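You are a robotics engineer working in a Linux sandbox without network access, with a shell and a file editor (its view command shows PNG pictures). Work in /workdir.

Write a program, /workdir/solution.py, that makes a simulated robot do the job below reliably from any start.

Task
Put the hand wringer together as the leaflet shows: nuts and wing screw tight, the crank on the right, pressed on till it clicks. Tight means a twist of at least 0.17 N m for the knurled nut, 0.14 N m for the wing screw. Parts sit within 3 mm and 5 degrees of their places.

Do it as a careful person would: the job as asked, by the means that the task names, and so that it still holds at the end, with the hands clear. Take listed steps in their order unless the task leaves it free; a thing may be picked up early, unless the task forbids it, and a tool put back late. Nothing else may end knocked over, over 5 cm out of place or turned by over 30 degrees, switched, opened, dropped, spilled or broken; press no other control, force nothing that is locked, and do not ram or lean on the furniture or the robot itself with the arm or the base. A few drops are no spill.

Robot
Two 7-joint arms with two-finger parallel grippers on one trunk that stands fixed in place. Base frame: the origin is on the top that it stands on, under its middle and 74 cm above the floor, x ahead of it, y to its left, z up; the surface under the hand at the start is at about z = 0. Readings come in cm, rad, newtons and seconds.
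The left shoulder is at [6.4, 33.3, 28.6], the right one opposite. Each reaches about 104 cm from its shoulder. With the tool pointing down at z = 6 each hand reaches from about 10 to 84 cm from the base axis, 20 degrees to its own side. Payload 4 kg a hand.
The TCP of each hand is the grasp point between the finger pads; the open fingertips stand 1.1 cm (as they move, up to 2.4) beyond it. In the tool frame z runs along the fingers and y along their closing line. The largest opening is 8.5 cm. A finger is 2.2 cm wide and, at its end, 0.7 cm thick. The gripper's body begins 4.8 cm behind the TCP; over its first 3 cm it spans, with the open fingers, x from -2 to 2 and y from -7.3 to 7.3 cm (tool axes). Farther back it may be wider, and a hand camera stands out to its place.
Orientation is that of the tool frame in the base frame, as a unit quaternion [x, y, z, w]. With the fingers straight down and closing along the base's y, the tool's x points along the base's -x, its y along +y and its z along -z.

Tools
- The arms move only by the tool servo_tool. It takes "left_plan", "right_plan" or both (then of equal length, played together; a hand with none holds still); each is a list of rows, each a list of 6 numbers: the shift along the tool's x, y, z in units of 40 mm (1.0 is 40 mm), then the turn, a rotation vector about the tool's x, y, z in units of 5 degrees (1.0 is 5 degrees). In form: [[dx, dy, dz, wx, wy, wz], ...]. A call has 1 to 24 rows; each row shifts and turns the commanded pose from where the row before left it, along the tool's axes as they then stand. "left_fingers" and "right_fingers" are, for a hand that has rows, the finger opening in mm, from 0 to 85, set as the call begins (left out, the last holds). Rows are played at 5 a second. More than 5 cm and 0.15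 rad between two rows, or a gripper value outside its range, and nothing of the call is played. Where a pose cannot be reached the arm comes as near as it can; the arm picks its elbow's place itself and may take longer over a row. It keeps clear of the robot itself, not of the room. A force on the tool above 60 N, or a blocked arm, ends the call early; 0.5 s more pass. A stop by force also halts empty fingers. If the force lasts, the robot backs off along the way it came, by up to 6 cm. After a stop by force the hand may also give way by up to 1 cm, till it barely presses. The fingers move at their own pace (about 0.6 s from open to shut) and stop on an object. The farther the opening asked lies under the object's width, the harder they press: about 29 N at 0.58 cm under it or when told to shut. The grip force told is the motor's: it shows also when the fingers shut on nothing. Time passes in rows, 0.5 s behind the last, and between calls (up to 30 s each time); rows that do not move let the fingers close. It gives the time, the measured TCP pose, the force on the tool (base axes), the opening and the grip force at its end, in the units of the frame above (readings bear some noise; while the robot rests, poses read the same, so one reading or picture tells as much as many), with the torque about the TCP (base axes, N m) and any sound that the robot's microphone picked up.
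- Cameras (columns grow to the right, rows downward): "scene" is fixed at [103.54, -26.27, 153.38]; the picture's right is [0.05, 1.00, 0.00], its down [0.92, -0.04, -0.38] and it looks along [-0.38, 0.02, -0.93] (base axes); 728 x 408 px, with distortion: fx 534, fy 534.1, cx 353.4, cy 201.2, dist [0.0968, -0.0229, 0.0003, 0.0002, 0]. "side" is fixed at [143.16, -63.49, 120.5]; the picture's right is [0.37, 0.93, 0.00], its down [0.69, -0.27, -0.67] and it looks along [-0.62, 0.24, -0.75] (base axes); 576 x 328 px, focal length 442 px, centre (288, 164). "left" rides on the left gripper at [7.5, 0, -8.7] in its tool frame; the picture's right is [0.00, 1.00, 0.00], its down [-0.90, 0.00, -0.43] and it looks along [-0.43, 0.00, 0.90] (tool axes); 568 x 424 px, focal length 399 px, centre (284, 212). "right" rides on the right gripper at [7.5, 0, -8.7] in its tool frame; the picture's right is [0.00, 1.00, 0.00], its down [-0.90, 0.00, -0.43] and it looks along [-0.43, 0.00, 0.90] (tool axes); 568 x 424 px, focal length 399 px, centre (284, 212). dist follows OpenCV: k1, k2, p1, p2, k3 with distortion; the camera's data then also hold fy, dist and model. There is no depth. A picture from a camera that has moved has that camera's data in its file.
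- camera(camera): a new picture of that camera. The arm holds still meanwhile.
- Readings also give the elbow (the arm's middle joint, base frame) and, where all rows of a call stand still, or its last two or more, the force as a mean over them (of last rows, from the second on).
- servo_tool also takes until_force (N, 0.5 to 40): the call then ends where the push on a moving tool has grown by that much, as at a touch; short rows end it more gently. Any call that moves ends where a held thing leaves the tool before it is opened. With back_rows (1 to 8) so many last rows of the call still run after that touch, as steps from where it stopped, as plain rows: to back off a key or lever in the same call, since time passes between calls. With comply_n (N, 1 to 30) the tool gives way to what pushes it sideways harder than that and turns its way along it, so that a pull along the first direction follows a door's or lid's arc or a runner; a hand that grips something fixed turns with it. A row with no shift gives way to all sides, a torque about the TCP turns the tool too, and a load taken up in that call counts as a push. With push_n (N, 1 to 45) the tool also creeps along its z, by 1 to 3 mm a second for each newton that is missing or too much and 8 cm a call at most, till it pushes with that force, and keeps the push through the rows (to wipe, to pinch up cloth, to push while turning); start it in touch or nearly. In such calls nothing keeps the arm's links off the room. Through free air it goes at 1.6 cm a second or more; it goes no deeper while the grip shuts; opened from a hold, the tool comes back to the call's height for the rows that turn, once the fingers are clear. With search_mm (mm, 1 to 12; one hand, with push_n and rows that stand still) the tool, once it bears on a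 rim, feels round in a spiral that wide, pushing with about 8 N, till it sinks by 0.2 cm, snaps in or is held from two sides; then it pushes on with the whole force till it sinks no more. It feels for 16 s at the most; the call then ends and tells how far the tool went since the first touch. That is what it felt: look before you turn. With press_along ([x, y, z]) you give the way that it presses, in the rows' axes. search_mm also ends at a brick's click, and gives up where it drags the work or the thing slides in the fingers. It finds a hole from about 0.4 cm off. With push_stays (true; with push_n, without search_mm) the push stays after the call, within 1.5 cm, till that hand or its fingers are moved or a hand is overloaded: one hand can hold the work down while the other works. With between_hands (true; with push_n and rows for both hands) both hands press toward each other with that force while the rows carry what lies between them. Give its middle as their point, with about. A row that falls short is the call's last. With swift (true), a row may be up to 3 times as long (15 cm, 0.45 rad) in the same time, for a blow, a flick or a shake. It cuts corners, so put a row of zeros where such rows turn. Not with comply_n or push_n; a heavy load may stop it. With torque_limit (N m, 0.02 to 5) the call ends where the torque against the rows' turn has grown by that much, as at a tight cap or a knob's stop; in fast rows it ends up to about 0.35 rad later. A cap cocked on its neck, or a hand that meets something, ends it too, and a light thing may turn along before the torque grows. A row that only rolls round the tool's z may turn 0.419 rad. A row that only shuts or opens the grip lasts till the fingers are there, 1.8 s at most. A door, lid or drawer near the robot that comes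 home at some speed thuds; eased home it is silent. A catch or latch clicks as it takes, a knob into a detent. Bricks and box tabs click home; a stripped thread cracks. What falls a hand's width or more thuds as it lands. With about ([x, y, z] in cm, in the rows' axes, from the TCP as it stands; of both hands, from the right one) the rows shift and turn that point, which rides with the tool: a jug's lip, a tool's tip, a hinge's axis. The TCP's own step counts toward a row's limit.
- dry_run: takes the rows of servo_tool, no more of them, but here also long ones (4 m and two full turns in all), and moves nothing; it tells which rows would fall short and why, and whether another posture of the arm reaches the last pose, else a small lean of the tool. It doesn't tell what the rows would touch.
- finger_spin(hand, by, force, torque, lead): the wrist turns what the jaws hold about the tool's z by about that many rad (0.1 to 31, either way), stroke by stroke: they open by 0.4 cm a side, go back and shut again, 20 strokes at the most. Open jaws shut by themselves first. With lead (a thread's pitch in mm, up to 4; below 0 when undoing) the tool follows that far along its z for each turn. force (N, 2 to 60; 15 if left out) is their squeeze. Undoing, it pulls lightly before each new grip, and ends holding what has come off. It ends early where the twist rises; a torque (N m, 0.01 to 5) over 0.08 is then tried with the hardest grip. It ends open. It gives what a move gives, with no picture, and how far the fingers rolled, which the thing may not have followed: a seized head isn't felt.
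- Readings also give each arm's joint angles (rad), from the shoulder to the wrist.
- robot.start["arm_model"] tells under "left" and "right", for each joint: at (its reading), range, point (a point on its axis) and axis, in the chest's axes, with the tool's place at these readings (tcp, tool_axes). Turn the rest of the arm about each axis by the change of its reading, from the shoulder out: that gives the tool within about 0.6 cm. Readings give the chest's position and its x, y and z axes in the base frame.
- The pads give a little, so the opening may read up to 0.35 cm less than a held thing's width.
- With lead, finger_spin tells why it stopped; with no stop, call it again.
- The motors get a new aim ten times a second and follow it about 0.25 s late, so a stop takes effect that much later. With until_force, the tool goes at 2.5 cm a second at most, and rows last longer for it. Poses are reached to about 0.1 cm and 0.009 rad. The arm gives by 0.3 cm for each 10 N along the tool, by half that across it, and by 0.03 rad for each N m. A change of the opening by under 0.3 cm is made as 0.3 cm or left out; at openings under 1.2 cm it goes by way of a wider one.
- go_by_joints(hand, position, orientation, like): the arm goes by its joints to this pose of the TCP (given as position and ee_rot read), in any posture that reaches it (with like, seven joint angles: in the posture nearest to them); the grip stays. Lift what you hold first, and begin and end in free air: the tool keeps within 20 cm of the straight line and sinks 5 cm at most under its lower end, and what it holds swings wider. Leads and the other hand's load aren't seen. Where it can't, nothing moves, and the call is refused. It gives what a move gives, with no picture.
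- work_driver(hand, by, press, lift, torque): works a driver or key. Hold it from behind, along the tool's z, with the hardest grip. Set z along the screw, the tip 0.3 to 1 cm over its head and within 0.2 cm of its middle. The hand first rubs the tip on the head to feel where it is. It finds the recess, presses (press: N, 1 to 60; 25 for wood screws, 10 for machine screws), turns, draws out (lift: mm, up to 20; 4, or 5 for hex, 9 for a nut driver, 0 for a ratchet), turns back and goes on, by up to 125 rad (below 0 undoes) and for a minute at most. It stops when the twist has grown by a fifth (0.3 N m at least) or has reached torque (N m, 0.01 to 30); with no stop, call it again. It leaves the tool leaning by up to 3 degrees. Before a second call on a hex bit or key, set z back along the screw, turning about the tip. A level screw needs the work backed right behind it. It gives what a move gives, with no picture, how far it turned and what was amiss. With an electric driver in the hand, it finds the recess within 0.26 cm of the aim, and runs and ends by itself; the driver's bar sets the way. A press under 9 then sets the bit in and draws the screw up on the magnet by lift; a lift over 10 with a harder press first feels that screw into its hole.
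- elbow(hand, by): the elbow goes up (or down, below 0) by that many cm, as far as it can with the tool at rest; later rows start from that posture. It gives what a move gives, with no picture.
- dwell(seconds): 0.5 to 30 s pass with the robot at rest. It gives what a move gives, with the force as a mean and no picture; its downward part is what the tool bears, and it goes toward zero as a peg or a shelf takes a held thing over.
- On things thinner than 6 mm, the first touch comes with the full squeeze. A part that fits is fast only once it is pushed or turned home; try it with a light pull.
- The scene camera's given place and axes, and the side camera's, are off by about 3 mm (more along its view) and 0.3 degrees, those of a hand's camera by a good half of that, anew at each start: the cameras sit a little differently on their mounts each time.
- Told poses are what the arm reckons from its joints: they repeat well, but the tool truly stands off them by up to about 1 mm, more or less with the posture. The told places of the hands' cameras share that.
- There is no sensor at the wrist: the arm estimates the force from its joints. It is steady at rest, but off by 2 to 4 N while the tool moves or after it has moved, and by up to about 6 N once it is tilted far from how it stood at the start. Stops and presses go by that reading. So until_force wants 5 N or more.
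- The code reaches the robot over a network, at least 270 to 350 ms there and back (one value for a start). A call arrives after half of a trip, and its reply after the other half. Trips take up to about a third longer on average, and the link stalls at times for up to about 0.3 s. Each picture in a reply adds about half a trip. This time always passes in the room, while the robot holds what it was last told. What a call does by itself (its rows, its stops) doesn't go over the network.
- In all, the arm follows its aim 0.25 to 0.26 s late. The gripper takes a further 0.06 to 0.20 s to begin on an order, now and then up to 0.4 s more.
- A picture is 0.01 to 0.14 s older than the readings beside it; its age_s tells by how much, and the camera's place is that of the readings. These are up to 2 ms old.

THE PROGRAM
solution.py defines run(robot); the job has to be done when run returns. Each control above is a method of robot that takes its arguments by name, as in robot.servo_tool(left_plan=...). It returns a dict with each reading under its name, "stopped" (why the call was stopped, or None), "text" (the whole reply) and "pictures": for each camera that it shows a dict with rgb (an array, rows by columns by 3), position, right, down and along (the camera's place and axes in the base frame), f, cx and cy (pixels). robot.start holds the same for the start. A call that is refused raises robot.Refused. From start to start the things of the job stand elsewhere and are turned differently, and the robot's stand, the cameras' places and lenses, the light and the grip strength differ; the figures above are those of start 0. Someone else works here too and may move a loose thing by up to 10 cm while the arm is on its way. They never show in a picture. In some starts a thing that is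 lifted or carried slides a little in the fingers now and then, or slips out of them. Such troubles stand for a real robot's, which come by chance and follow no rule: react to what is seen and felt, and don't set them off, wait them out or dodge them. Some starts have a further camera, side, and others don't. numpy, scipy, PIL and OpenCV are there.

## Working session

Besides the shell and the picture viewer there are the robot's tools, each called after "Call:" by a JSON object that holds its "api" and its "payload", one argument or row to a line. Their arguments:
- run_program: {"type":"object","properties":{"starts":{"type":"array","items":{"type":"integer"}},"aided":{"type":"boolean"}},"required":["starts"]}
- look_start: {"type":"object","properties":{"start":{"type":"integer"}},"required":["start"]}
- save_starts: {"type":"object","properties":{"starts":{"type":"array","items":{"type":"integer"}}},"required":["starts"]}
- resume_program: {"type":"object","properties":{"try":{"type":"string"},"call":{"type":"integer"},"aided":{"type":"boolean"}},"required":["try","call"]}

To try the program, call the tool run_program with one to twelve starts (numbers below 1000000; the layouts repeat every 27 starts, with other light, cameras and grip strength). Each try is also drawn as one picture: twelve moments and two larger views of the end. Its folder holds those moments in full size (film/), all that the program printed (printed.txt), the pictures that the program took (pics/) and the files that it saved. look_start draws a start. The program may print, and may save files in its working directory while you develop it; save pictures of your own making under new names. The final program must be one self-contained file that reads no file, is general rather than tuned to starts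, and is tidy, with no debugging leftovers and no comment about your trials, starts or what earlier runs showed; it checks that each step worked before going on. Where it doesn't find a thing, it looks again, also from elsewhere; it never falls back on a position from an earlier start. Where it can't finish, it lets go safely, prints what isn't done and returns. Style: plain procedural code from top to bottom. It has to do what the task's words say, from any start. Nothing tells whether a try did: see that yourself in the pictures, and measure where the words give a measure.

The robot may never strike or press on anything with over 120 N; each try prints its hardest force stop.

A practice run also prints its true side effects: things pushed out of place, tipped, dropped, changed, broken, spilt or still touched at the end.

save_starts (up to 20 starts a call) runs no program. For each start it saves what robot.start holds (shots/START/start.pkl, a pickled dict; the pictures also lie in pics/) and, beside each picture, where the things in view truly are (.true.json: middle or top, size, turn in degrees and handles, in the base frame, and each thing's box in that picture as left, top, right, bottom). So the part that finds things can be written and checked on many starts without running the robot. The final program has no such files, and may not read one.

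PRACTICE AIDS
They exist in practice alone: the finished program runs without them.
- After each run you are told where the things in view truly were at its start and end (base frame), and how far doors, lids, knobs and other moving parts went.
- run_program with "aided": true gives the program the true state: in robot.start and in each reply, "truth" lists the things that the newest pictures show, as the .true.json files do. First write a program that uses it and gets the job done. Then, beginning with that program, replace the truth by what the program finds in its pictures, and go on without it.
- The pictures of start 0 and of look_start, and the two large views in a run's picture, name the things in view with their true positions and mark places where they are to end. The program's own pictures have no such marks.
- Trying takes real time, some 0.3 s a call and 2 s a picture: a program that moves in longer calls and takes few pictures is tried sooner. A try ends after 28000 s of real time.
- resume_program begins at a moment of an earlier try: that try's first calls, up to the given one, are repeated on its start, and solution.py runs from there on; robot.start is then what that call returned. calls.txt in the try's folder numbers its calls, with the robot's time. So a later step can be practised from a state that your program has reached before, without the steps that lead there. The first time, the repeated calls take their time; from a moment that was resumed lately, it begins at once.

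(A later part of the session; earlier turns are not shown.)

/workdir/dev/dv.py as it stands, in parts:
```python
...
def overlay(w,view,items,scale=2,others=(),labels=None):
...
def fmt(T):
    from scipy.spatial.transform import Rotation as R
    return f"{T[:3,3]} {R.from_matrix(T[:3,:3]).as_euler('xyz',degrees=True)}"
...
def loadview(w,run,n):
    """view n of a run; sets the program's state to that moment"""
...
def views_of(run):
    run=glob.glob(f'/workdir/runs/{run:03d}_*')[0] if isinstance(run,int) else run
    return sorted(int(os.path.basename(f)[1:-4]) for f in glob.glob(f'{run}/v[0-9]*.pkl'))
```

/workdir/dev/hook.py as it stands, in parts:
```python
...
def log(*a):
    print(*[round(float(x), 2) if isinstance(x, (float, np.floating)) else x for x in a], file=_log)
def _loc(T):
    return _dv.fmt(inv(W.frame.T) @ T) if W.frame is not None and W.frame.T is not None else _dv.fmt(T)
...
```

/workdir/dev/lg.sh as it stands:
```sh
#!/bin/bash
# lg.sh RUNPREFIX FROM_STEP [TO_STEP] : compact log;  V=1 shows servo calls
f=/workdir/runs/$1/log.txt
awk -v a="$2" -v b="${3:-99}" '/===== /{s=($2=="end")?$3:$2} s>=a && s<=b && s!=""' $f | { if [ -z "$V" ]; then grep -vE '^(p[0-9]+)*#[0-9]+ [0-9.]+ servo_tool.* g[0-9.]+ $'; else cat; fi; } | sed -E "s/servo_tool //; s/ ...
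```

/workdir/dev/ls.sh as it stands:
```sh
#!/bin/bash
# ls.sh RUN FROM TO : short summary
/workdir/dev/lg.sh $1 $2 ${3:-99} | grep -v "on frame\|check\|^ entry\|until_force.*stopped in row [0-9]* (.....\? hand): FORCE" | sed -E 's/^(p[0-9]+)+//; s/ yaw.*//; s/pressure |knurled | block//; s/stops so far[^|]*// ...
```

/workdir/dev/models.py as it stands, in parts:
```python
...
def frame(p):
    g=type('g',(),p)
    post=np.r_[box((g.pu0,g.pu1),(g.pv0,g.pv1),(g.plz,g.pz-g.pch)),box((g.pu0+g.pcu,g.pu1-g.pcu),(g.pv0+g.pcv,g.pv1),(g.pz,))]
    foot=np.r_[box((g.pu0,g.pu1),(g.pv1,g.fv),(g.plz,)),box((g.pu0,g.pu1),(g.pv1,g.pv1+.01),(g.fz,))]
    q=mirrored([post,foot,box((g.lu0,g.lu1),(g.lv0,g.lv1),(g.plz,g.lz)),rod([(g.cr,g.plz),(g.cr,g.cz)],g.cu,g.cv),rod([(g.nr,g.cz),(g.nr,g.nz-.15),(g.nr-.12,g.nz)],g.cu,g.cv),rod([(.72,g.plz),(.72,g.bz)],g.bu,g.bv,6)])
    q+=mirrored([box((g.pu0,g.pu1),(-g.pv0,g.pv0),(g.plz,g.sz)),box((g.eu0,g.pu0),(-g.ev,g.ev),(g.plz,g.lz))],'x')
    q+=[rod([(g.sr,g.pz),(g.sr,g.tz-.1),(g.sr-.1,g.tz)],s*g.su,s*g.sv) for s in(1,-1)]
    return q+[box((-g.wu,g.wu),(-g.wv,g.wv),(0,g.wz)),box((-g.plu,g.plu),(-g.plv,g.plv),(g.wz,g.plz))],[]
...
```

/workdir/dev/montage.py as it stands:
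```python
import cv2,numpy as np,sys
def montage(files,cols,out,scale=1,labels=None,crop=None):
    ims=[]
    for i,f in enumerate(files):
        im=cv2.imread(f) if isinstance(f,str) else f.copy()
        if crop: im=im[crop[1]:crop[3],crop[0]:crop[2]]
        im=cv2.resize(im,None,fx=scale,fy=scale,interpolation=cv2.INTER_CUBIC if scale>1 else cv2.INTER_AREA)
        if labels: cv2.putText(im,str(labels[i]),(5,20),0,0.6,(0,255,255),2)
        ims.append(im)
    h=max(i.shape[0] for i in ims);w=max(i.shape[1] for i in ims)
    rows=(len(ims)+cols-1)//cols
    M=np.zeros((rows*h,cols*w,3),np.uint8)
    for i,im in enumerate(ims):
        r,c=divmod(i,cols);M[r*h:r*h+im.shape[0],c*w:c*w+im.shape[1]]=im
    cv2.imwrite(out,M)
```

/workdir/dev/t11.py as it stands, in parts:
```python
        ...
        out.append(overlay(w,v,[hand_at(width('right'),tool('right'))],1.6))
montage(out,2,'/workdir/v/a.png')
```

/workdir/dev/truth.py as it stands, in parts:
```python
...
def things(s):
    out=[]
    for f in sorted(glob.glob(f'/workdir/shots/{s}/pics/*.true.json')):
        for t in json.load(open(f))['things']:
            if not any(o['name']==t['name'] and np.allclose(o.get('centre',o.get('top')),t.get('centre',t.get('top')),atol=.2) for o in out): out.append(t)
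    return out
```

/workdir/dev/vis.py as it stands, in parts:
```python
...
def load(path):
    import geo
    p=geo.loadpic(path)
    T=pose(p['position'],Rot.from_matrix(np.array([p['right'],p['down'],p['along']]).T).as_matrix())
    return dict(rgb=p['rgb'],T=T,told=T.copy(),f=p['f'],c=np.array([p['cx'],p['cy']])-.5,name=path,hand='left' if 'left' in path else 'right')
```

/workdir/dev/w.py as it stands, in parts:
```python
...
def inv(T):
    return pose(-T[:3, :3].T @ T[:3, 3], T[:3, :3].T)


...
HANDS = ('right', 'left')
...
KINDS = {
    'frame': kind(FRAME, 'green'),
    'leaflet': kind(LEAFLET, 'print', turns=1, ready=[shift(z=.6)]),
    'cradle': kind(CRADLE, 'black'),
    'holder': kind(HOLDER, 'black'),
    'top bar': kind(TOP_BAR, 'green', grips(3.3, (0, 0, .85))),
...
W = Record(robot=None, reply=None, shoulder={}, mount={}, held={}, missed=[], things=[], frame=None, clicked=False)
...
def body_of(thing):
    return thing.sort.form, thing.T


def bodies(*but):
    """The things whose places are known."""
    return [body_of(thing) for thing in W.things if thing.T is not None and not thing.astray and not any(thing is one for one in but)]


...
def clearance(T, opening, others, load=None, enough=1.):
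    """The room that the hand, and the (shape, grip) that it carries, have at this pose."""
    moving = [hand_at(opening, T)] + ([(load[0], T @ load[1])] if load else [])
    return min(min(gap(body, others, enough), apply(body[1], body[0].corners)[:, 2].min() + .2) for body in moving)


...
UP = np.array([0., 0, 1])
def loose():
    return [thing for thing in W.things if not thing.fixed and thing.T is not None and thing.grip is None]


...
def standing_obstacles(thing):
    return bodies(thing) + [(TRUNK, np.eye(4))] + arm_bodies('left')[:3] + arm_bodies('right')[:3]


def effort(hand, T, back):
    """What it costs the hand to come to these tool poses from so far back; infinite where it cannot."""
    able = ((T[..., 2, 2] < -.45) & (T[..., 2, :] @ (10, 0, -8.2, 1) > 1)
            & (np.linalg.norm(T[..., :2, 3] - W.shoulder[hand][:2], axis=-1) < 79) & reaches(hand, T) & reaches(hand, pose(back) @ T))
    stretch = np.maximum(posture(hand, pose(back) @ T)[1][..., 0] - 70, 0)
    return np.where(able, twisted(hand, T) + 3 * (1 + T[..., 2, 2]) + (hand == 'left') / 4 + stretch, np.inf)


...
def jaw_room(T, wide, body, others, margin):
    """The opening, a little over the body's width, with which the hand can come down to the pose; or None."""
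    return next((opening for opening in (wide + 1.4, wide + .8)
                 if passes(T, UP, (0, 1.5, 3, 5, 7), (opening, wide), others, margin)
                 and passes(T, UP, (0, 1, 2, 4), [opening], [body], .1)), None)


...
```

```bash
cd /workdir && K=200 dev/ls.sh 026_start16 5 | grep -v elbow | head -120
```

```text
===== 5 block call 223 clock 456.6 cpu 107 wall 773
plan block right 2.0 [25.89 7.47 2.7 ] [179.96 24.03 -93.62]
#235 483.5 {right: 24} [22.79 -3.45 10.01] [-179.44 21.75 -91.54] F[0.0, 0.0, -1.5] w2.04 g0.2 stopped in row 9 (right hand): the held thing left the tool; the commanded pose is now the measured one
MISHAP the block has slipped out of the fingers
 guesses block 15 [(0.84, [25.0, -2.5, 1.4]), (0.76, [24.9, -2.5, 1.7])]
 inspect block 3 askew 0.84 0.88 [23.52 -2.22 1.38] [10.29 89.77 -1.7 ] level 0.84 [23.51 -2.22 1.42] [150.51 89.96 138.54]
relay block left 4.0 [20.07 0.22 2.75] [-179.97 12.03 1.63]
 put down [41. -3. 0.] [0. 0. 180.] 0.28
plan block right 0.0 [41. -3. 2.86] [-180. 0. -90.]
 stop 1.35 short -0.24 [-0.08 -0.01 -0.24] err 0.1 0.12 0.06 TRUE block [-13.01 -0.02 22.72] off [0.03 0.02 -0.11] tilt 0
 sits block 0.75 0.62 short 0.43 [-13.02 0.02 13.75] [0.09 -0.01 -179.92]
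===== 6 block call 308 clock 632.4 cpu 121 wall 987
relay thrust pad right 0.0 [20.01 -6.77 2.64] [179.98 0.06 -46.23]
 put down [41. -3. 0.01] [0.01 0. -136.24] 0.29
relay crank right 1.0 [30.31 -11.25 3.03] [179.97 0.06 -60.87]
 put down [34.68 -16.3 0.98] [-179.99 0. 164.13] 0.26
relay block right 4.0 [24.84 -2.48 3.06] [-179.97 15.02 -11.78]
 put down [27.5 -15. 1.45] [-180. 90. 0.] 0.34
relay block left 4.0 [25.12 -15. 2.65] [180. 45. 180.]
 put down [23. -6. 0.] [0. 0. 90.] 0.34
plan block left 0.0 [23. -6. 2.86] [180. 0. 180.]
 stop 1.35 short -0.18 [0.02 0.01 -0.18] err 0.15 0.05 TRUE block [12.94 0.05 22.8 ] off [-0.05 -0.01 -0.01] tilt 0
 sits block 0.81 0.62 short 0.42 [12.99 0. 13.76] [-0.14 -0. 0.82]
===== 7 spring call 415 clock 843.0 cpu 136 wall 1246
relay spring left 0.0 [30.64 10.92 3.41] [-179.99 -0.06 142.12]
 put down [26. -15. 0.] [0. 0. -105.] 0.32
plan spring right 0.0 [26. -15. 3.42] [180. 0. -90.]
#446 901.2 {right: 24} [-20.11 -11.14 8.16] [179.88 -0.19 -94.76] F[0.0, -0.9, -0.6] w1.01 g0.1 stopped in row 22 (right hand): the held thing left the tool; the commanded pose is now the measured one
MISHAP the spring has slipped out of the fingers
 guesses spring 15 [(0.94, [-13.8, -13.8, 0.8]), (0.88, [-13.8, -13.8, 0.9])]
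 inspect spring 3 askew 0.78 1.0 [-12.72 -13.99 0.89] [87.42 -12.56 -97.81] level 0.74 [-12.72 -13.99 0.84] [-24.2 89.95 146.39]
relay spring right 4.0 [-15.15 -13.58 2.5 ] [-179.97 -44.95 -9.43]
#471 947.6 {right: 22} [17.44 -19.45 5.87] [-150.94 28.58 -51.29] F[1.7, -0.2, -2.5] w0.96 g0.2 stopped in row 17 (right hand): the held thing left the tool; the commanded pose is now the measured one
MISHAP the spring has slipped out of the fingers
 guesses spring 15 [(0.86, [20.1, -16.0, 0.8]), (0.82, [20.2, -16.0, 1.2])]
 inspect spring 3 askew 0.79 1.0 [21.08 -15.51 1.08] [109.46 -61.1 -79.15] level 0.7 [19.18 -16.5 0.81] [121.47 89.95 150.45]
relay spring left 0.0 [33.59 4.14 3.4 ] [-179.98 -0.05 133.97]
 put down [23. -6. 0.] [0. 0. -135.] 0.29
plan spring right 0.0 [23. -6. 3.42] [-180. 0. -90.]
 stop 0.0 short -0.08 [0.02 0. -0.08] err 0.08 0.09 TRUE spring [-12.87 -0.02 18.82] off [0.1 -0.02 0.04] tilt 1
 sits spring 0.77 1.0 short 0.36 [-13.02 0.04 15.52] [-0.04 -0. -135. ]
===== 8 spring call 533 clock 1087.6 cpu 182 wall 1566
CRASH return step(*arguments)
 File "solution.py", line 1613, in put_in
 thing, cameras = guide_in(name, seat, drop)
 ~~~~~~~~^^^^^^^^^^^^^^^^^^
 File "solution.py", line 1531, in guide_in
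 plan = fetch(name, Record(poses=alike(sort, seat, turns), way=way, hover=hover, drop=drop, seat=True))
 File "solution.py", line 1453, in fetch
 raise Stuck(fthe {name} cannot be taken up)
<run_path>.Stuck: the spring cannot be taken up
```

```bash
cd /workdir/dev && cat >> dv.py <<'E'
def loadstate(w,path):
    """state from an s- or v- pickle (reply from the latest view before it)"""
    p=pickle.load(open(path,'rb'));s=p.get('state',p);W=w.W;run=os.path.dirname(path)
    for k in ('shoulder','mount','model','lens'): setattr(W,k,s[k])
    for k,x in s['extra'].items(): setattr(W,k,x)
    W.things=[w.Record(sort=w.KINDS[t['name']],**{'askew':False,'origin':None,'astray':False,**t}) for t in s['things']]
    W.held={h:None if i is None else W.things[i] for h,i in s['held'].items()}
    W.frame=next((t for t in W.things if t.name=='frame'),None)
    W.reply=p['reply'] if 'reply' in p else pickle.load(open(f"{run}/v{max(m for m in views_of(run) if m<=s['n']):03d}.pkl",'rb'))['reply']
    w.log=print; w._loc=lambda T:fmt(w.inv(W.frame.T)@T); w._truth=lambda *a:None
E
cat > t_tmp.py <<'E'
from dv import *
import w
from w import *
loadstate(w,'/workdir/runs/026_start16/s8.pkl'); W.missed=[]
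for t in loose(): print(t.name,w._loc(t.T),t.askew)
thing=[t for t in loose() if t.name=='spring'][0]
others=standing_obstacles(thing)
takes=thing.T@thing.sort.poses
for hand in HANDS:
    e=effort(hand,takes,6*UP)
    for k in np.flatnonzero(e<np.inf):
        h=thing.sort.holds[k]
        print(hand,k,h.seats,w._loc(takes[k]),round(e[k],2),jaw_room(takes[k],h.width,body_of(thing),others,.3), round(clearance(takes[k],h.width,others),2), round(clearance(takes[k],h.width+.8,[body_of(thing)]),2))
E
python3 t_tmp.py | awk '{print}' | cut -c1-150 | head -120
```

```text
top bar [-29.71 -21.27   0.02] [0.03 0.04 3.39] False
feed board [-26.2   -4.01   0.02] [0.03 0.03 4.58] False
feed board [-34.34  11.51   0.04] [ 0.03  0.07 -0.36] False
pressure bar [  5.82 -23.39  -0.02] [0.03 0.06 2.56] False
crank [ 34.74 -16.26   0.99] [-179.99    0.01  164.01] False
spring [ 19.18 -16.5    0.81] [121.47  89.95 150.45] False
thrust pad [41.   -3.    0.01] [   0.01    0.   -136.24] False
knurled nut [ 41.65 -15.5   -0.04] [  -0.05   -0.01 -134.39] False
knurled nut [29.12 16.18 -0.01] [  -0.05   -0.01 -135.65] False
wing screw [40.92  6.95  3.12] [0.03 0.04 0.9 ] False
right 75 True [ 21.61 -14.54   1.74] [-135.54  -44.53  174.46] 2.01 None -0.64 -0.83
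right 103 True [ 22.13 -15.48   1.74] [ 135.44  -44.47 -116.44] 1.52 None -0.64 -0.83
right 243 True [ 21.5  -14.35   2.13] [-135.54  -44.53  174.46] 2.01 None -0.25 -0.44
right 271 True [ 22.24 -15.68   2.13] [ 135.44  -44.47 -116.44] 1.52 None -0.25 -0.44
right 411 True [ 21.72 -14.74   1.35] [-135.54  -44.53  174.46] 2.01 None -1.03 -1.22
right 439 True [ 22.02 -15.28   1.35] [ 135.44  -44.47 -116.44] 1.52 None -1.03 -1.22
right 509 False [ 19.73 -16.2    2.69] [-179.95  -14.97   28.96] 0.87 None -0.17 0.43
right 510 False [ 20.14 -15.97   2.63] [-179.95    0.03   28.98] 0.77 None -0.15 0.44
right 511 False [ 20.55 -15.74   2.69] [-179.95   15.03   28.99] 0.86 None 0.03 0.43
right 512 False [ 21.07 -15.45   2.65] [-179.95   30.03   29.  ] 1.16 None 0.2 0.42
right 513 False [ 21.34 -15.3    2.47] [-179.94   45.03   29.02] 1.63 None -0.72 0.42
right 530 False [ 18.93 -17.04   2.12] [-151.76  -56.73    4.79] 2.13 None -0.13 -0.07
right 531 False [ 19.15 -17.01   2.41] [-159.2   -43.04   14.43] 1.61 None -0.15 -0.06
right 532 False [ 19.44 -16.9    2.58] [-162.76  -28.85   20.46] 1.2 None -0.05 -0.06
right 533 False [ 19.96 -16.62   2.63] [-164.45  -14.45   25.  ] 0.94 None 0.02 -0.05
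right 534 False [ 20.37 -16.38   2.57] [-164.95    0.03   28.98] 0.87 None 0.05 -0.02
right 535 False [ 20.79 -16.17   2.63] [-164.45   14.5    32.96] 0.99 None 0.02 -0.05
right 536 False [ 21.3  -15.87   2.58] [-162.75   28.9    37.5 ] 1.31 None 0.02 -0.06
right 537 False [ 21.55 -15.68   2.41] [-159.18   43.09   43.53] 1.8 None -0.54 -0.06
right 555 False [ 19.34 -17.36   2.25] [-140.73  -37.72    2.39] 1.72 None -0.29 -0.46
right 556 False [ 19.65 -17.29   2.4 ] [-146.27  -25.62   12.86] 1.39 None -0.29 -0.46
right 557 False [ 20.18 -17.02   2.44] [-149.09  -12.92   21.34] 1.2 None -0.29 -0.46
right 558 False [ 20.58 -16.77   2.39] [-149.95    0.03   28.98] 1.16 None -0.26 -0.43
right 559 False [ 21.01 -16.56   2.44] [-149.08   12.97   36.62] 1.3 None -0.29 -0.46
right 560 False [ 21.52 -16.26   2.4 ] [-146.25   25.67   45.1 ] 1.61 None -0.29 -0.46
right 561 False [ 21.74 -16.03   2.25] [-140.7    37.77   55.58] 2.08 None -0.37 -0.46
right 580 False [ 19.84 -17.62   2.11] [-130.86  -20.66    6.76] 1.75 None -0.54 -0.76
right 581 False [ 20.37 -17.36   2.14] [-133.97  -10.51   18.24] 1.63 None -0.5 -0.76
right 582 False [ 20.77 -17.1    2.1 ] [-134.95    0.03   28.98] 1.64 None -0.48 -0.74
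right 583 False [ 21.2  -16.9    2.14] [-133.96   10.56   39.71] 1.78 None -0.5 -0.76
right 584 False [ 21.7  -16.59   2.11] [-130.84   20.71   51.2 ] 2.06 None -0.5 -0.76
right 585 False [ 21.91 -16.33   1.98] [-125.2    30.     64.27] 2.45 None -0.51 -0.77
right 607 False [ 21.34 -17.17   1.75] [-119.1     7.45   42.05] 2.4 None -1.01 -1.0
right 715 False [ 18.94 -14.77   1.75] [-119.2     7.42 -137.97] 1.69 None -4.49 -1.0
right 739 False [ 19.08 -15.03   2.14] [-134.06   10.53 -140.3 ] 1.1 None -1.56 -0.76
right 740 False [ 18.58 -15.35   2.11] [-130.95   20.7  -128.84] 1.25 None -0.5 -0.76
right 741 False [ 18.37 -15.61   1.99] [-125.33   30.   -115.79] 1.53 None -0.5 -0.77
right 763 False [ 19.27 -15.38   2.44] [-149.18   12.93 -143.4 ] 0.66 None -0.36 -0.46
right 764 False [ 18.77 -15.68   2.4 ] [-146.37   25.64 -134.95] 0.87 None -0.36 -0.46
right 765 False [ 18.54 -15.91   2.25] [-140.84   37.76 -124.5 ] 1.23 None -0.36 -0.46
right 787 False [ 19.49 -15.77   2.63] [-164.54   14.45 -147.07] 0.4 None -0.28 -0.05
right 788 False [ 18.98 -16.07   2.58] [-162.86   28.86 -142.55] 0.65 None -0.39 -0.06
right 789 False [ 18.73 -16.26   2.41] [-159.32   43.06 -136.56] 1.08 None -0.48 -0.06
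right 809 False [ 20.55 -15.74   2.69] [ 179.95  -15.03 -151.01] 0.34 None 0.03 0.43
right 810 False [ 20.14 -15.97   2.63] [ 179.95   -0.03 -151.02] 0.23 None -0.15 0.44
right 811 False [ 19.73 -16.2    2.69] [ 179.95   14.97 -151.04] 0.33 None -0.17 0.43
right 812 False [ 19.21 -16.49   2.65] [ 179.95   29.97 -151.05] 0.63 None -0.28 0.42
right 813 False [ 18.94 -16.63   2.47] [ 179.94   44.97 -151.07] 1.1 None -0.3 0.42
right 831 False [ 21.55 -15.68   2.41] [ 159.18  -43.09 -136.47] 1.1 None 0.02 -0.06
right 832 False [ 21.3  -15.87   2.58] [ 162.75  -28.9  -142.5 ] 0.68 None 0.02 -0.06
right 833 False [ 20.79 -16.17   2.63] [ 164.45  -14.5  -147.04] 0.41 None 0.02 -0.05
right 834 False [ 20.37 -16.38   2.57] [ 164.95   -0.03 -151.02] 0.34 None 0.05 -0.02
right 835 False [ 19.96 -16.62   2.63] [ 164.45   14.45 -155.  ] 0.46 None 0.02 -0.05
right 836 False [ 19.44 -16.9    2.58] [ 162.76   28.85 -159.54] 0.78 None -0.05 -0.06
right 837 False [ 19.15 -17.01   2.41] [ 159.2    43.04 -165.57] 1.29 None -0.15 -0.06
right 855 False [ 21.74 -16.03   2.25] [ 140.7   -37.77 -124.42] 1.25 None -0.29 -0.46
right 856 False [ 21.52 -16.26   2.4 ] [ 146.25  -25.67 -134.9 ] 0.89 None -0.29 -0.46
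right 857 False [ 21.01 -16.56   2.44] [ 149.08  -12.97 -143.38] 0.68 None -0.29 -0.46
right 858 False [ 20.58 -16.77   2.39] [ 149.95   -0.03 -151.02] 0.64 None -0.26 -0.43
right 859 False [ 20.18 -17.02   2.44] [ 149.09   12.92 -158.66] 0.78 None -0.29 -0.46
right 860 False [ 19.65 -17.29   2.4 ] [ 146.27   25.62 -167.14] 1.11 None -0.29 -0.46
right 861 False [ 19.34 -17.36   2.25] [ 140.73   37.72 -177.61] 1.61 None -0.31 -0.46
right 879 False [ 21.91 -16.33   1.98] [ 125.2   -30.   -115.73] 1.55 None -0.5 -0.77
right 880 False [ 21.7  -16.59   2.11] [ 130.84  -20.71 -128.8 ] 1.27 None -0.5 -0.76
right 881 False [ 21.2  -16.9    2.14] [ 133.96  -10.56 -140.29] 1.12 None -0.5 -0.76
right 882 False [ 20.77 -17.1    2.1 ] [ 134.95   -0.03 -151.02] 1.12 None -0.48 -0.74
right 883 False [ 20.37 -17.36   2.14] [ 133.97   10.51 -161.76] 1.27 None -0.5 -0.76
right 884 False [ 19.84 -17.62   2.11] [ 130.86   20.66 -173.24] 1.57 None -0.54 -0.76
right 905 False [ 21.34 -17.17   1.75] [ 119.1    -7.45 -137.95] 1.71 None -1.01 -1.0
right 989 False [ 18.94 -14.77   1.75] [119.2   -7.42  42.03] 2.42 None -4.49 -1.0
right 1011 False [ 18.37 -15.61   1.99] [125.33 -30.    64.21] 2.47 None -1.13 -0.77
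right 1012 False [ 18.58 -15.35   2.11] [130.95 -20.7   51.16] 2.08 None -0.5 -0.76
right 1013 False [ 19.08 -15.03   2.14] [134.06 -10.53  39.7 ] 1.8 None -1.81 -0.76
right 1064 False [ 20.84 -15.04   2.58] [162.85  28.91  20.5 ] 1.18 None -0.01 -0.06
right 1065 False [ 21.13 -14.93   2.41] [159.3   43.12  14.5 ] 1.59 None -0.87 -0.06
left 75 True [ 21.61 -14.54   1.74] [-135.54  -44.53  174.46] 1.72 None -0.64 -0.83
left 243 True [ 21.5  -14.35   2.13] [-135.54  -44.53  174.46] 1.72 None -0.25 -0.44
left 411 True [ 21.72 -14.74   1.35] [-135.54  -44.53  174.46] 1.72 None -1.03 -1.22
left 510 False [ 20.14 -15.97   2.63] [-179.95    0.03   28.98] 1.16 None -0.15 0.44
left 511 False [ 20.55 -15.74   2.69] [-179.95   15.03   28.99] 1.26 None 0.03 0.43
left 512 False [ 21.07 -15.45   2.65] [-179.95   30.03   29.  ] 1.56 None 0.2 0.42
left 558 False [ 20.58 -16.77   2.39] [-149.95    0.03   28.98] 1.56 None -0.26 -0.43
left 581 False [ 20.37 -17.36   2.14] [-133.97  -10.51   18.24] 2.16 None -0.5 -0.76
left 582 False [ 20.77 -17.1    2.1 ] [-134.95    0.03   28.98] 2.04 None -0.48 -0.74
left 605 False [ 20.52 -17.62   1.75] [-119.11   -7.4    15.91] 2.77 None -1.01 -1.0
left 606 False [ 20.91 -17.35   1.72] [-119.95    0.03   28.98] 2.66 None -0.75 -0.93
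left 607 False [ 21.34 -17.17   1.75] [-119.1     7.45   42.05] 2.64 None -1.01 -1.0
left 713 False [ 19.76 -14.32   1.75] [-119.19   -7.47 -164.08] 1.85 None -4.6 -1.0
left 735 False [ 20.77 -14.28   1.98] [-125.29  -30.05  173.72] 1.75 None -0.5 -0.77
left 736 False [ 20.44 -14.32   2.11] [-130.93  -20.75 -173.22] 1.43 None -0.91 -0.76
left 737 False [ 19.91 -14.58   2.14] [-134.05  -10.58 -161.74] 1.25 None -1.44 -0.76
left 738 False [ 19.52 -14.84   2.1 ] [-135.05   -0.03 -151.02] 1.23 None -4.52 -0.74
left 759 False [ 20.94 -14.58   2.25] [-140.8   -37.81 -177.57] 1.42 None -0.29 -0.46
left 760 False [ 20.63 -14.65   2.4 ] [-146.35  -25.7  -167.11] 1.03 None -0.29 -0.46
left 761 False [ 20.1  -14.92   2.44] [-149.17  -12.99 -158.64] 0.8 None -0.29 -0.46
left 762 False [ 19.7  -15.17   2.39] [-150.05   -0.03 -151.02] 0.75 None -2.0 -0.43
left 763 False [ 19.27 -15.38   2.44] [-149.18   12.93 -143.4 ] 0.88 None -0.36 -0.46
left 783 False [ 21.13 -14.93   2.41] [-159.3   -43.12 -165.5 ] 1.24 None 0.02 -0.06
left 784 False [ 20.84 -15.04   2.58] [-162.85  -28.91 -159.5 ] 0.8 None -0.01 -0.06
left 785 False [ 20.32 -15.32   2.63] [-164.54  -14.51 -154.98] 0.53 None -0.18 -0.05
left 786 False [ 19.91 -15.56   2.57] [-165.05   -0.03 -151.02] 0.45 None -0.22 -0.02
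left 787 False [ 19.49 -15.77   2.63] [-164.54   14.45 -147.07] 0.57 None -0.28 -0.05
left 788 False [ 18.98 -16.07   2.58] [-162.86   28.86 -142.55] 0.88 None -0.39 -0.06
left 808 False [ 21.07 -15.45   2.65] [ 179.95  -30.03 -151.  ] 0.75 None 0.2 0.42
left 809 False [ 20.55 -15.74   2.69] [ 179.95  -15.03 -151.01] 0.45 None 0.03 0.43
left 810 False [ 20.14 -15.97   2.63] [ 179.95   -0.03 -151.02] 0.34 None -0.15 0.44
left 811 False [ 19.73 -16.2    2.69] [ 179.95   14.97 -151.04] 0.44 None -0.17 0.43
left 812 False [ 19.21 -16.49   2.65] [ 179.95   29.97 -151.05] 0.74 None -0.28 0.42
left 813 False [ 18.94 -16.63   2.47] [ 179.94   44.97 -151.07] 1.22 None -0.3 0.42
left 834 False [ 20.37 -16.38   2.57] [ 164.95   -0.03 -151.02] 0.44 None 0.05 -0.02
```

```bash
cd /workdir && K=200 dev/ls.sh 026_start18 7 | grep -v elbow | head -60;  K=200 dev/ls.sh 026_start19 10 | grep -v elbow | head -40; K=200 dev/ls.sh 026_start19 0 0 | grep -v elbow | head -40; grep -v "^#\|^p[0-9]*#" runs/026_start21/log.txt | cut -c1-200 | tail -22
```

```text
===== 7 spring call 278 clock 583.9 cpu 81 wall 852
relay spring left 0.0 [35.47 3.79 3.41] [-179.95 -0.01 157.49]
 put down [26. -18. 0.] [0. 0. -120.] 0.31
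plan spring right 0.0 [26. -18. 3.42] [-180. 0. -90.]
 stop 0.0 short -0.08 [-0.01 -0.07 -0.08] err 0.08 0.04 TRUE spring [-13. -0.07 18.7 ] off [-0.01 -0.07 0.04] tilt 0
 sits spring 0.71 0.79 short 0.44 [-13.09 0.07 15.49] [0.11 0.08 -120.01]
===== 8 spring call 326 clock 676.2 cpu 86 wall 964
plan spring left 0.0 [36.1 -0.57 3.41] [-179.95 0. 133.93]
MISHAP the spring does not go in
 put down [36.15 -0.62 -0.01] [-0. -0.05 -135.97] 0.37
plan spring left 0.0 [36.15 -0.61 3.41] [-179.95 -0. 134.03]
 stop 0.0 short -0.03 [0.01 0. -0.03] err 0.13 0.16 0.05 0.14 0.07 TRUE spring [13.02 -0.08 18.69] off [-0.01 -0.12 0.06] tilt 0
 sits spring 0.71 1.0 short 0.36 [12.95 0.11 15.58] [0.1 0.05 180. ]
===== 9 bar call 394 clock 786.8 cpu 91 wall 1109
plan bar right 0.0 [4.07 -22.45 2.54] [-179.97 -0.01 -176.27]
#407 812.3 {right: 8} [0.1 -13.07 19.19] [-179.98 -0.28 -179.94] F[0.0, 1.9, 1.3] w2.69 g0.0 heard: thud | stopped in row 5 (right hand): the held thing left the tool; the commanded pose is now the me
MISHAP the bar has slipped out of the fingers
 guesses bar 15 [(0.83, [-0.0, -10.1, 0.8])]
 inspect bar 3 askew 0.75 1.0 [0.33 -10.36 1.53] [-15.28 0.11 0.01] level 0.47 [-2.85 -9.87 0. ] [-0.04 0.04 2.85]
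relay thrust pad right 1.0 [19.33 -5.44 2.62] [179.95 11.99 -47.81]
 put down [26. -18. 0.02] [0. 0.01 -167.78] 0.29
CRASH return step(*arguments)
 File "solution.py", line 1613, in put_in
 thing, cameras = guide_in(name, seat, drop)
 ~~~~~~~~^^^^^^^^^^^^^^^^^^
 File "solution.py", line 1531, in guide_in
 plan = fetch(name, Record(poses=alike(sort, seat, turns), way=way, hover=hover, drop=drop, seat=True))
 File "solution.py", line 1453, in fetch
 raise Stuck(fthe {name} cannot be taken up)
<run_path>.Stuck: the bar cannot be taken up

===== 10 thrust pad call 399 clock 840.1 cpu 94 wall 1178
plan thrust pad right 0.0 [21.18 -7.42 2.65] [179.98 -0. -103.08]
#410 862.5 {right: 12} [17.25 -12.81 7.53] [179.89 0.13 -105.22] F[-0.3, 1.4, -0.3] w1.61 g0.7 stopped in row 5 (right hand): the held thing left the tool; the commanded pose is now the measured one
MISHAP the thrust pad has slipped out of the fingers
 guesses thrust pad 15 [(0.86, [27.7, -8.9, 1.1]), (0.67, [27.3, -8.8, 1.9]), (0.61, [32.0, -11.0, 2.2])]
 inspect thrust pad 3 askew 0.83 1.0 [27.93 -9.32 1.21] [79.16 58. -159.22] level 0.66 [27.49 -8.55 1.16] [-136.25 89.97 161.85]
CRASH return step(*arguments)
 File "solution.py", line 1613, in put_in
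 thing, cameras = guide_in(name, seat, drop)
 ~~~~~~~~^^^^^^^^^^^^^^^^^^
 File "solution.py", line 1531, in guide_in
 plan = fetch(name, Record(poses=alike(sort, seat, turns), way=way, hover=hover, drop=drop, seat=True))
 File "solution.py", line 1453, in fetch
 raise Stuck(fthe {name} cannot be taken up)
<run_path>.Stuck: the thrust pad cannot be taken up

===== 0 drip pan call 35 clock 63.6 cpu 46 wall 218
plan drip pan right 0.0 [33.03 -20.75 2.31] [180. -0.02 173.57]
MISHAP the fingers did not close on the drip pan
 guesses drip pan 15 [(0.69, [42.5, -19.8, 0.7])]
 inspect drip pan 3 askew 0.83 0.99 [42.15 -20.18 -0.21] [-0.38 -0.58 -7.01] level 0.77 [42.15 -20.18 -0.05] [0. 0.02 -6.99]
plan drip pan right 0.0 [42.15 -20.18 2.29] [180. -0.02 173.01]
 in hand 1 0.56 0.77 [-0. 0.13 0.3 ]
 stop 0.0 short -0.03 [0.09 0.01 -0.03] err 0.08 0.09 TRUE drip pan [0.06 0.01 7.88] off [0.08 0.04 0.08] tilt 0
 sits drip pan 0.79 0.83 short 0.37 [0.04 0.01 5.48] [0.06 -0.09 0.22]
found spring 0.75 [39.85  3.47 -0.01] [  -0.02    0.   -141.04]
found thrust pad 0.88 [25.29 -7.54  0.  ] [  -0.02    0.01 -135.09]
found knurled nut 0.87 [35.14  4.43  0.  ] [  -0.02    0.02 -134.4 ]
found knurled nut 0.87 [32.95 13.14 -0.01] [  -0.02    0.01 -133.33]
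found bearing block 0.76 [15.94 15.56  0.  ] [  0.02   0.02 -23.06]
found bearing block 0.71 [21.04  5.82 -0.01] [ 0.03 -0.03 29.87]
found wing screw 0.46 [41.02  6.99  3.13] [ 0.02 -0.01  0.34]
  guesses wing screw 58 [(0.46, [41.0, 7.0, 2.9]), (0.1, [13.9, 2.0, 9.7]), (0.04, [12.2, -2.9, 16.0]), (0.1, [14.2, 1.2, 9.7]), (0.06, [14.6, 1.1, 10.9]), (0.13, [-15.5, -14.1, 2.3]), (0.2, [13.8, 6.
p46  inspect wing screw 3 askew 0.44 0.89 [40.89  7.32  2.96] [8.59 4.77 0.68] level 0.38 [41.08  7.14  3.13] [ 0.02  0.01 -0.44]
p84found wing screw 0.49 [40.98  7.    3.11] [ 0.02 -0.   -0.05]
  guesses wing screw 58 [(0.53, [5.1, -44.5, 0.8]), (0.09, [14.3, 2.2, 8.7]), (0.11, [14.8, 1.3, 10.6]), (0.02, [13.5, -2.6, 14.7]), (0.08, [17.8, -4.3, 13.2]), (0.07, [14.9, 1.5, 11.1]), (0.11, [-19.
p95  inspect wing screw 3 askew 0.04 0.97 [  2.91 -44.99   2.47] [101.4   18.34 -95.32] level 0.07 [  0.76 -44.38   3.12] [  0.01   0.01 -12.29]
CRASH   File "solution.py", line 1914, in run
    try: _main(robot)
         ~~~~~^^^^^^^
  File "solution.py", line 1901, in _main
    survey()
    ~~~~~~^^
  File "solution.py", line 1197, in survey
    raise Stuck('not found: ' + ', '.join(missing))
<run_path>.Stuck: not found: wing screw
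```

```bash
cd /workdir/dev && cat > t_tmp.py <<'E'
from dv import *
import w
from w import *
w.log=lambda *a:None
import re
out=[]
for s,key in ((16,'inspect spring'),(18,'inspect pressure bar'),(19,'inspect thrust'),(21,'inspect wing')):
    run=f'/workdir/runs/026_start{s}'
    ls=[l for l in open(run+'/log.txt') if key in l]; n=int(re.findall(r'p(\d+)',ls[-1 if s!=21 else 0])[0])
    vs=[m for m in views_of(run) if m<=n][-3:]
    print(s,vs)
    for m in vs:
        v=loadview(w,run,m); im=overlay(w,v,bodies(),1.0); cv2.putText(im,f'{s} {m}',(5,20),0,.7,(0,255,255),2); out.append(im)
montage(out,3,'/workdir/v/a.png')
E
python3 t_tmp.py
```

```text
16 [479, 483, 487]
18 [413, 416, 419]
19 [419, 423, 427]
21 [39, 42, 46]
```

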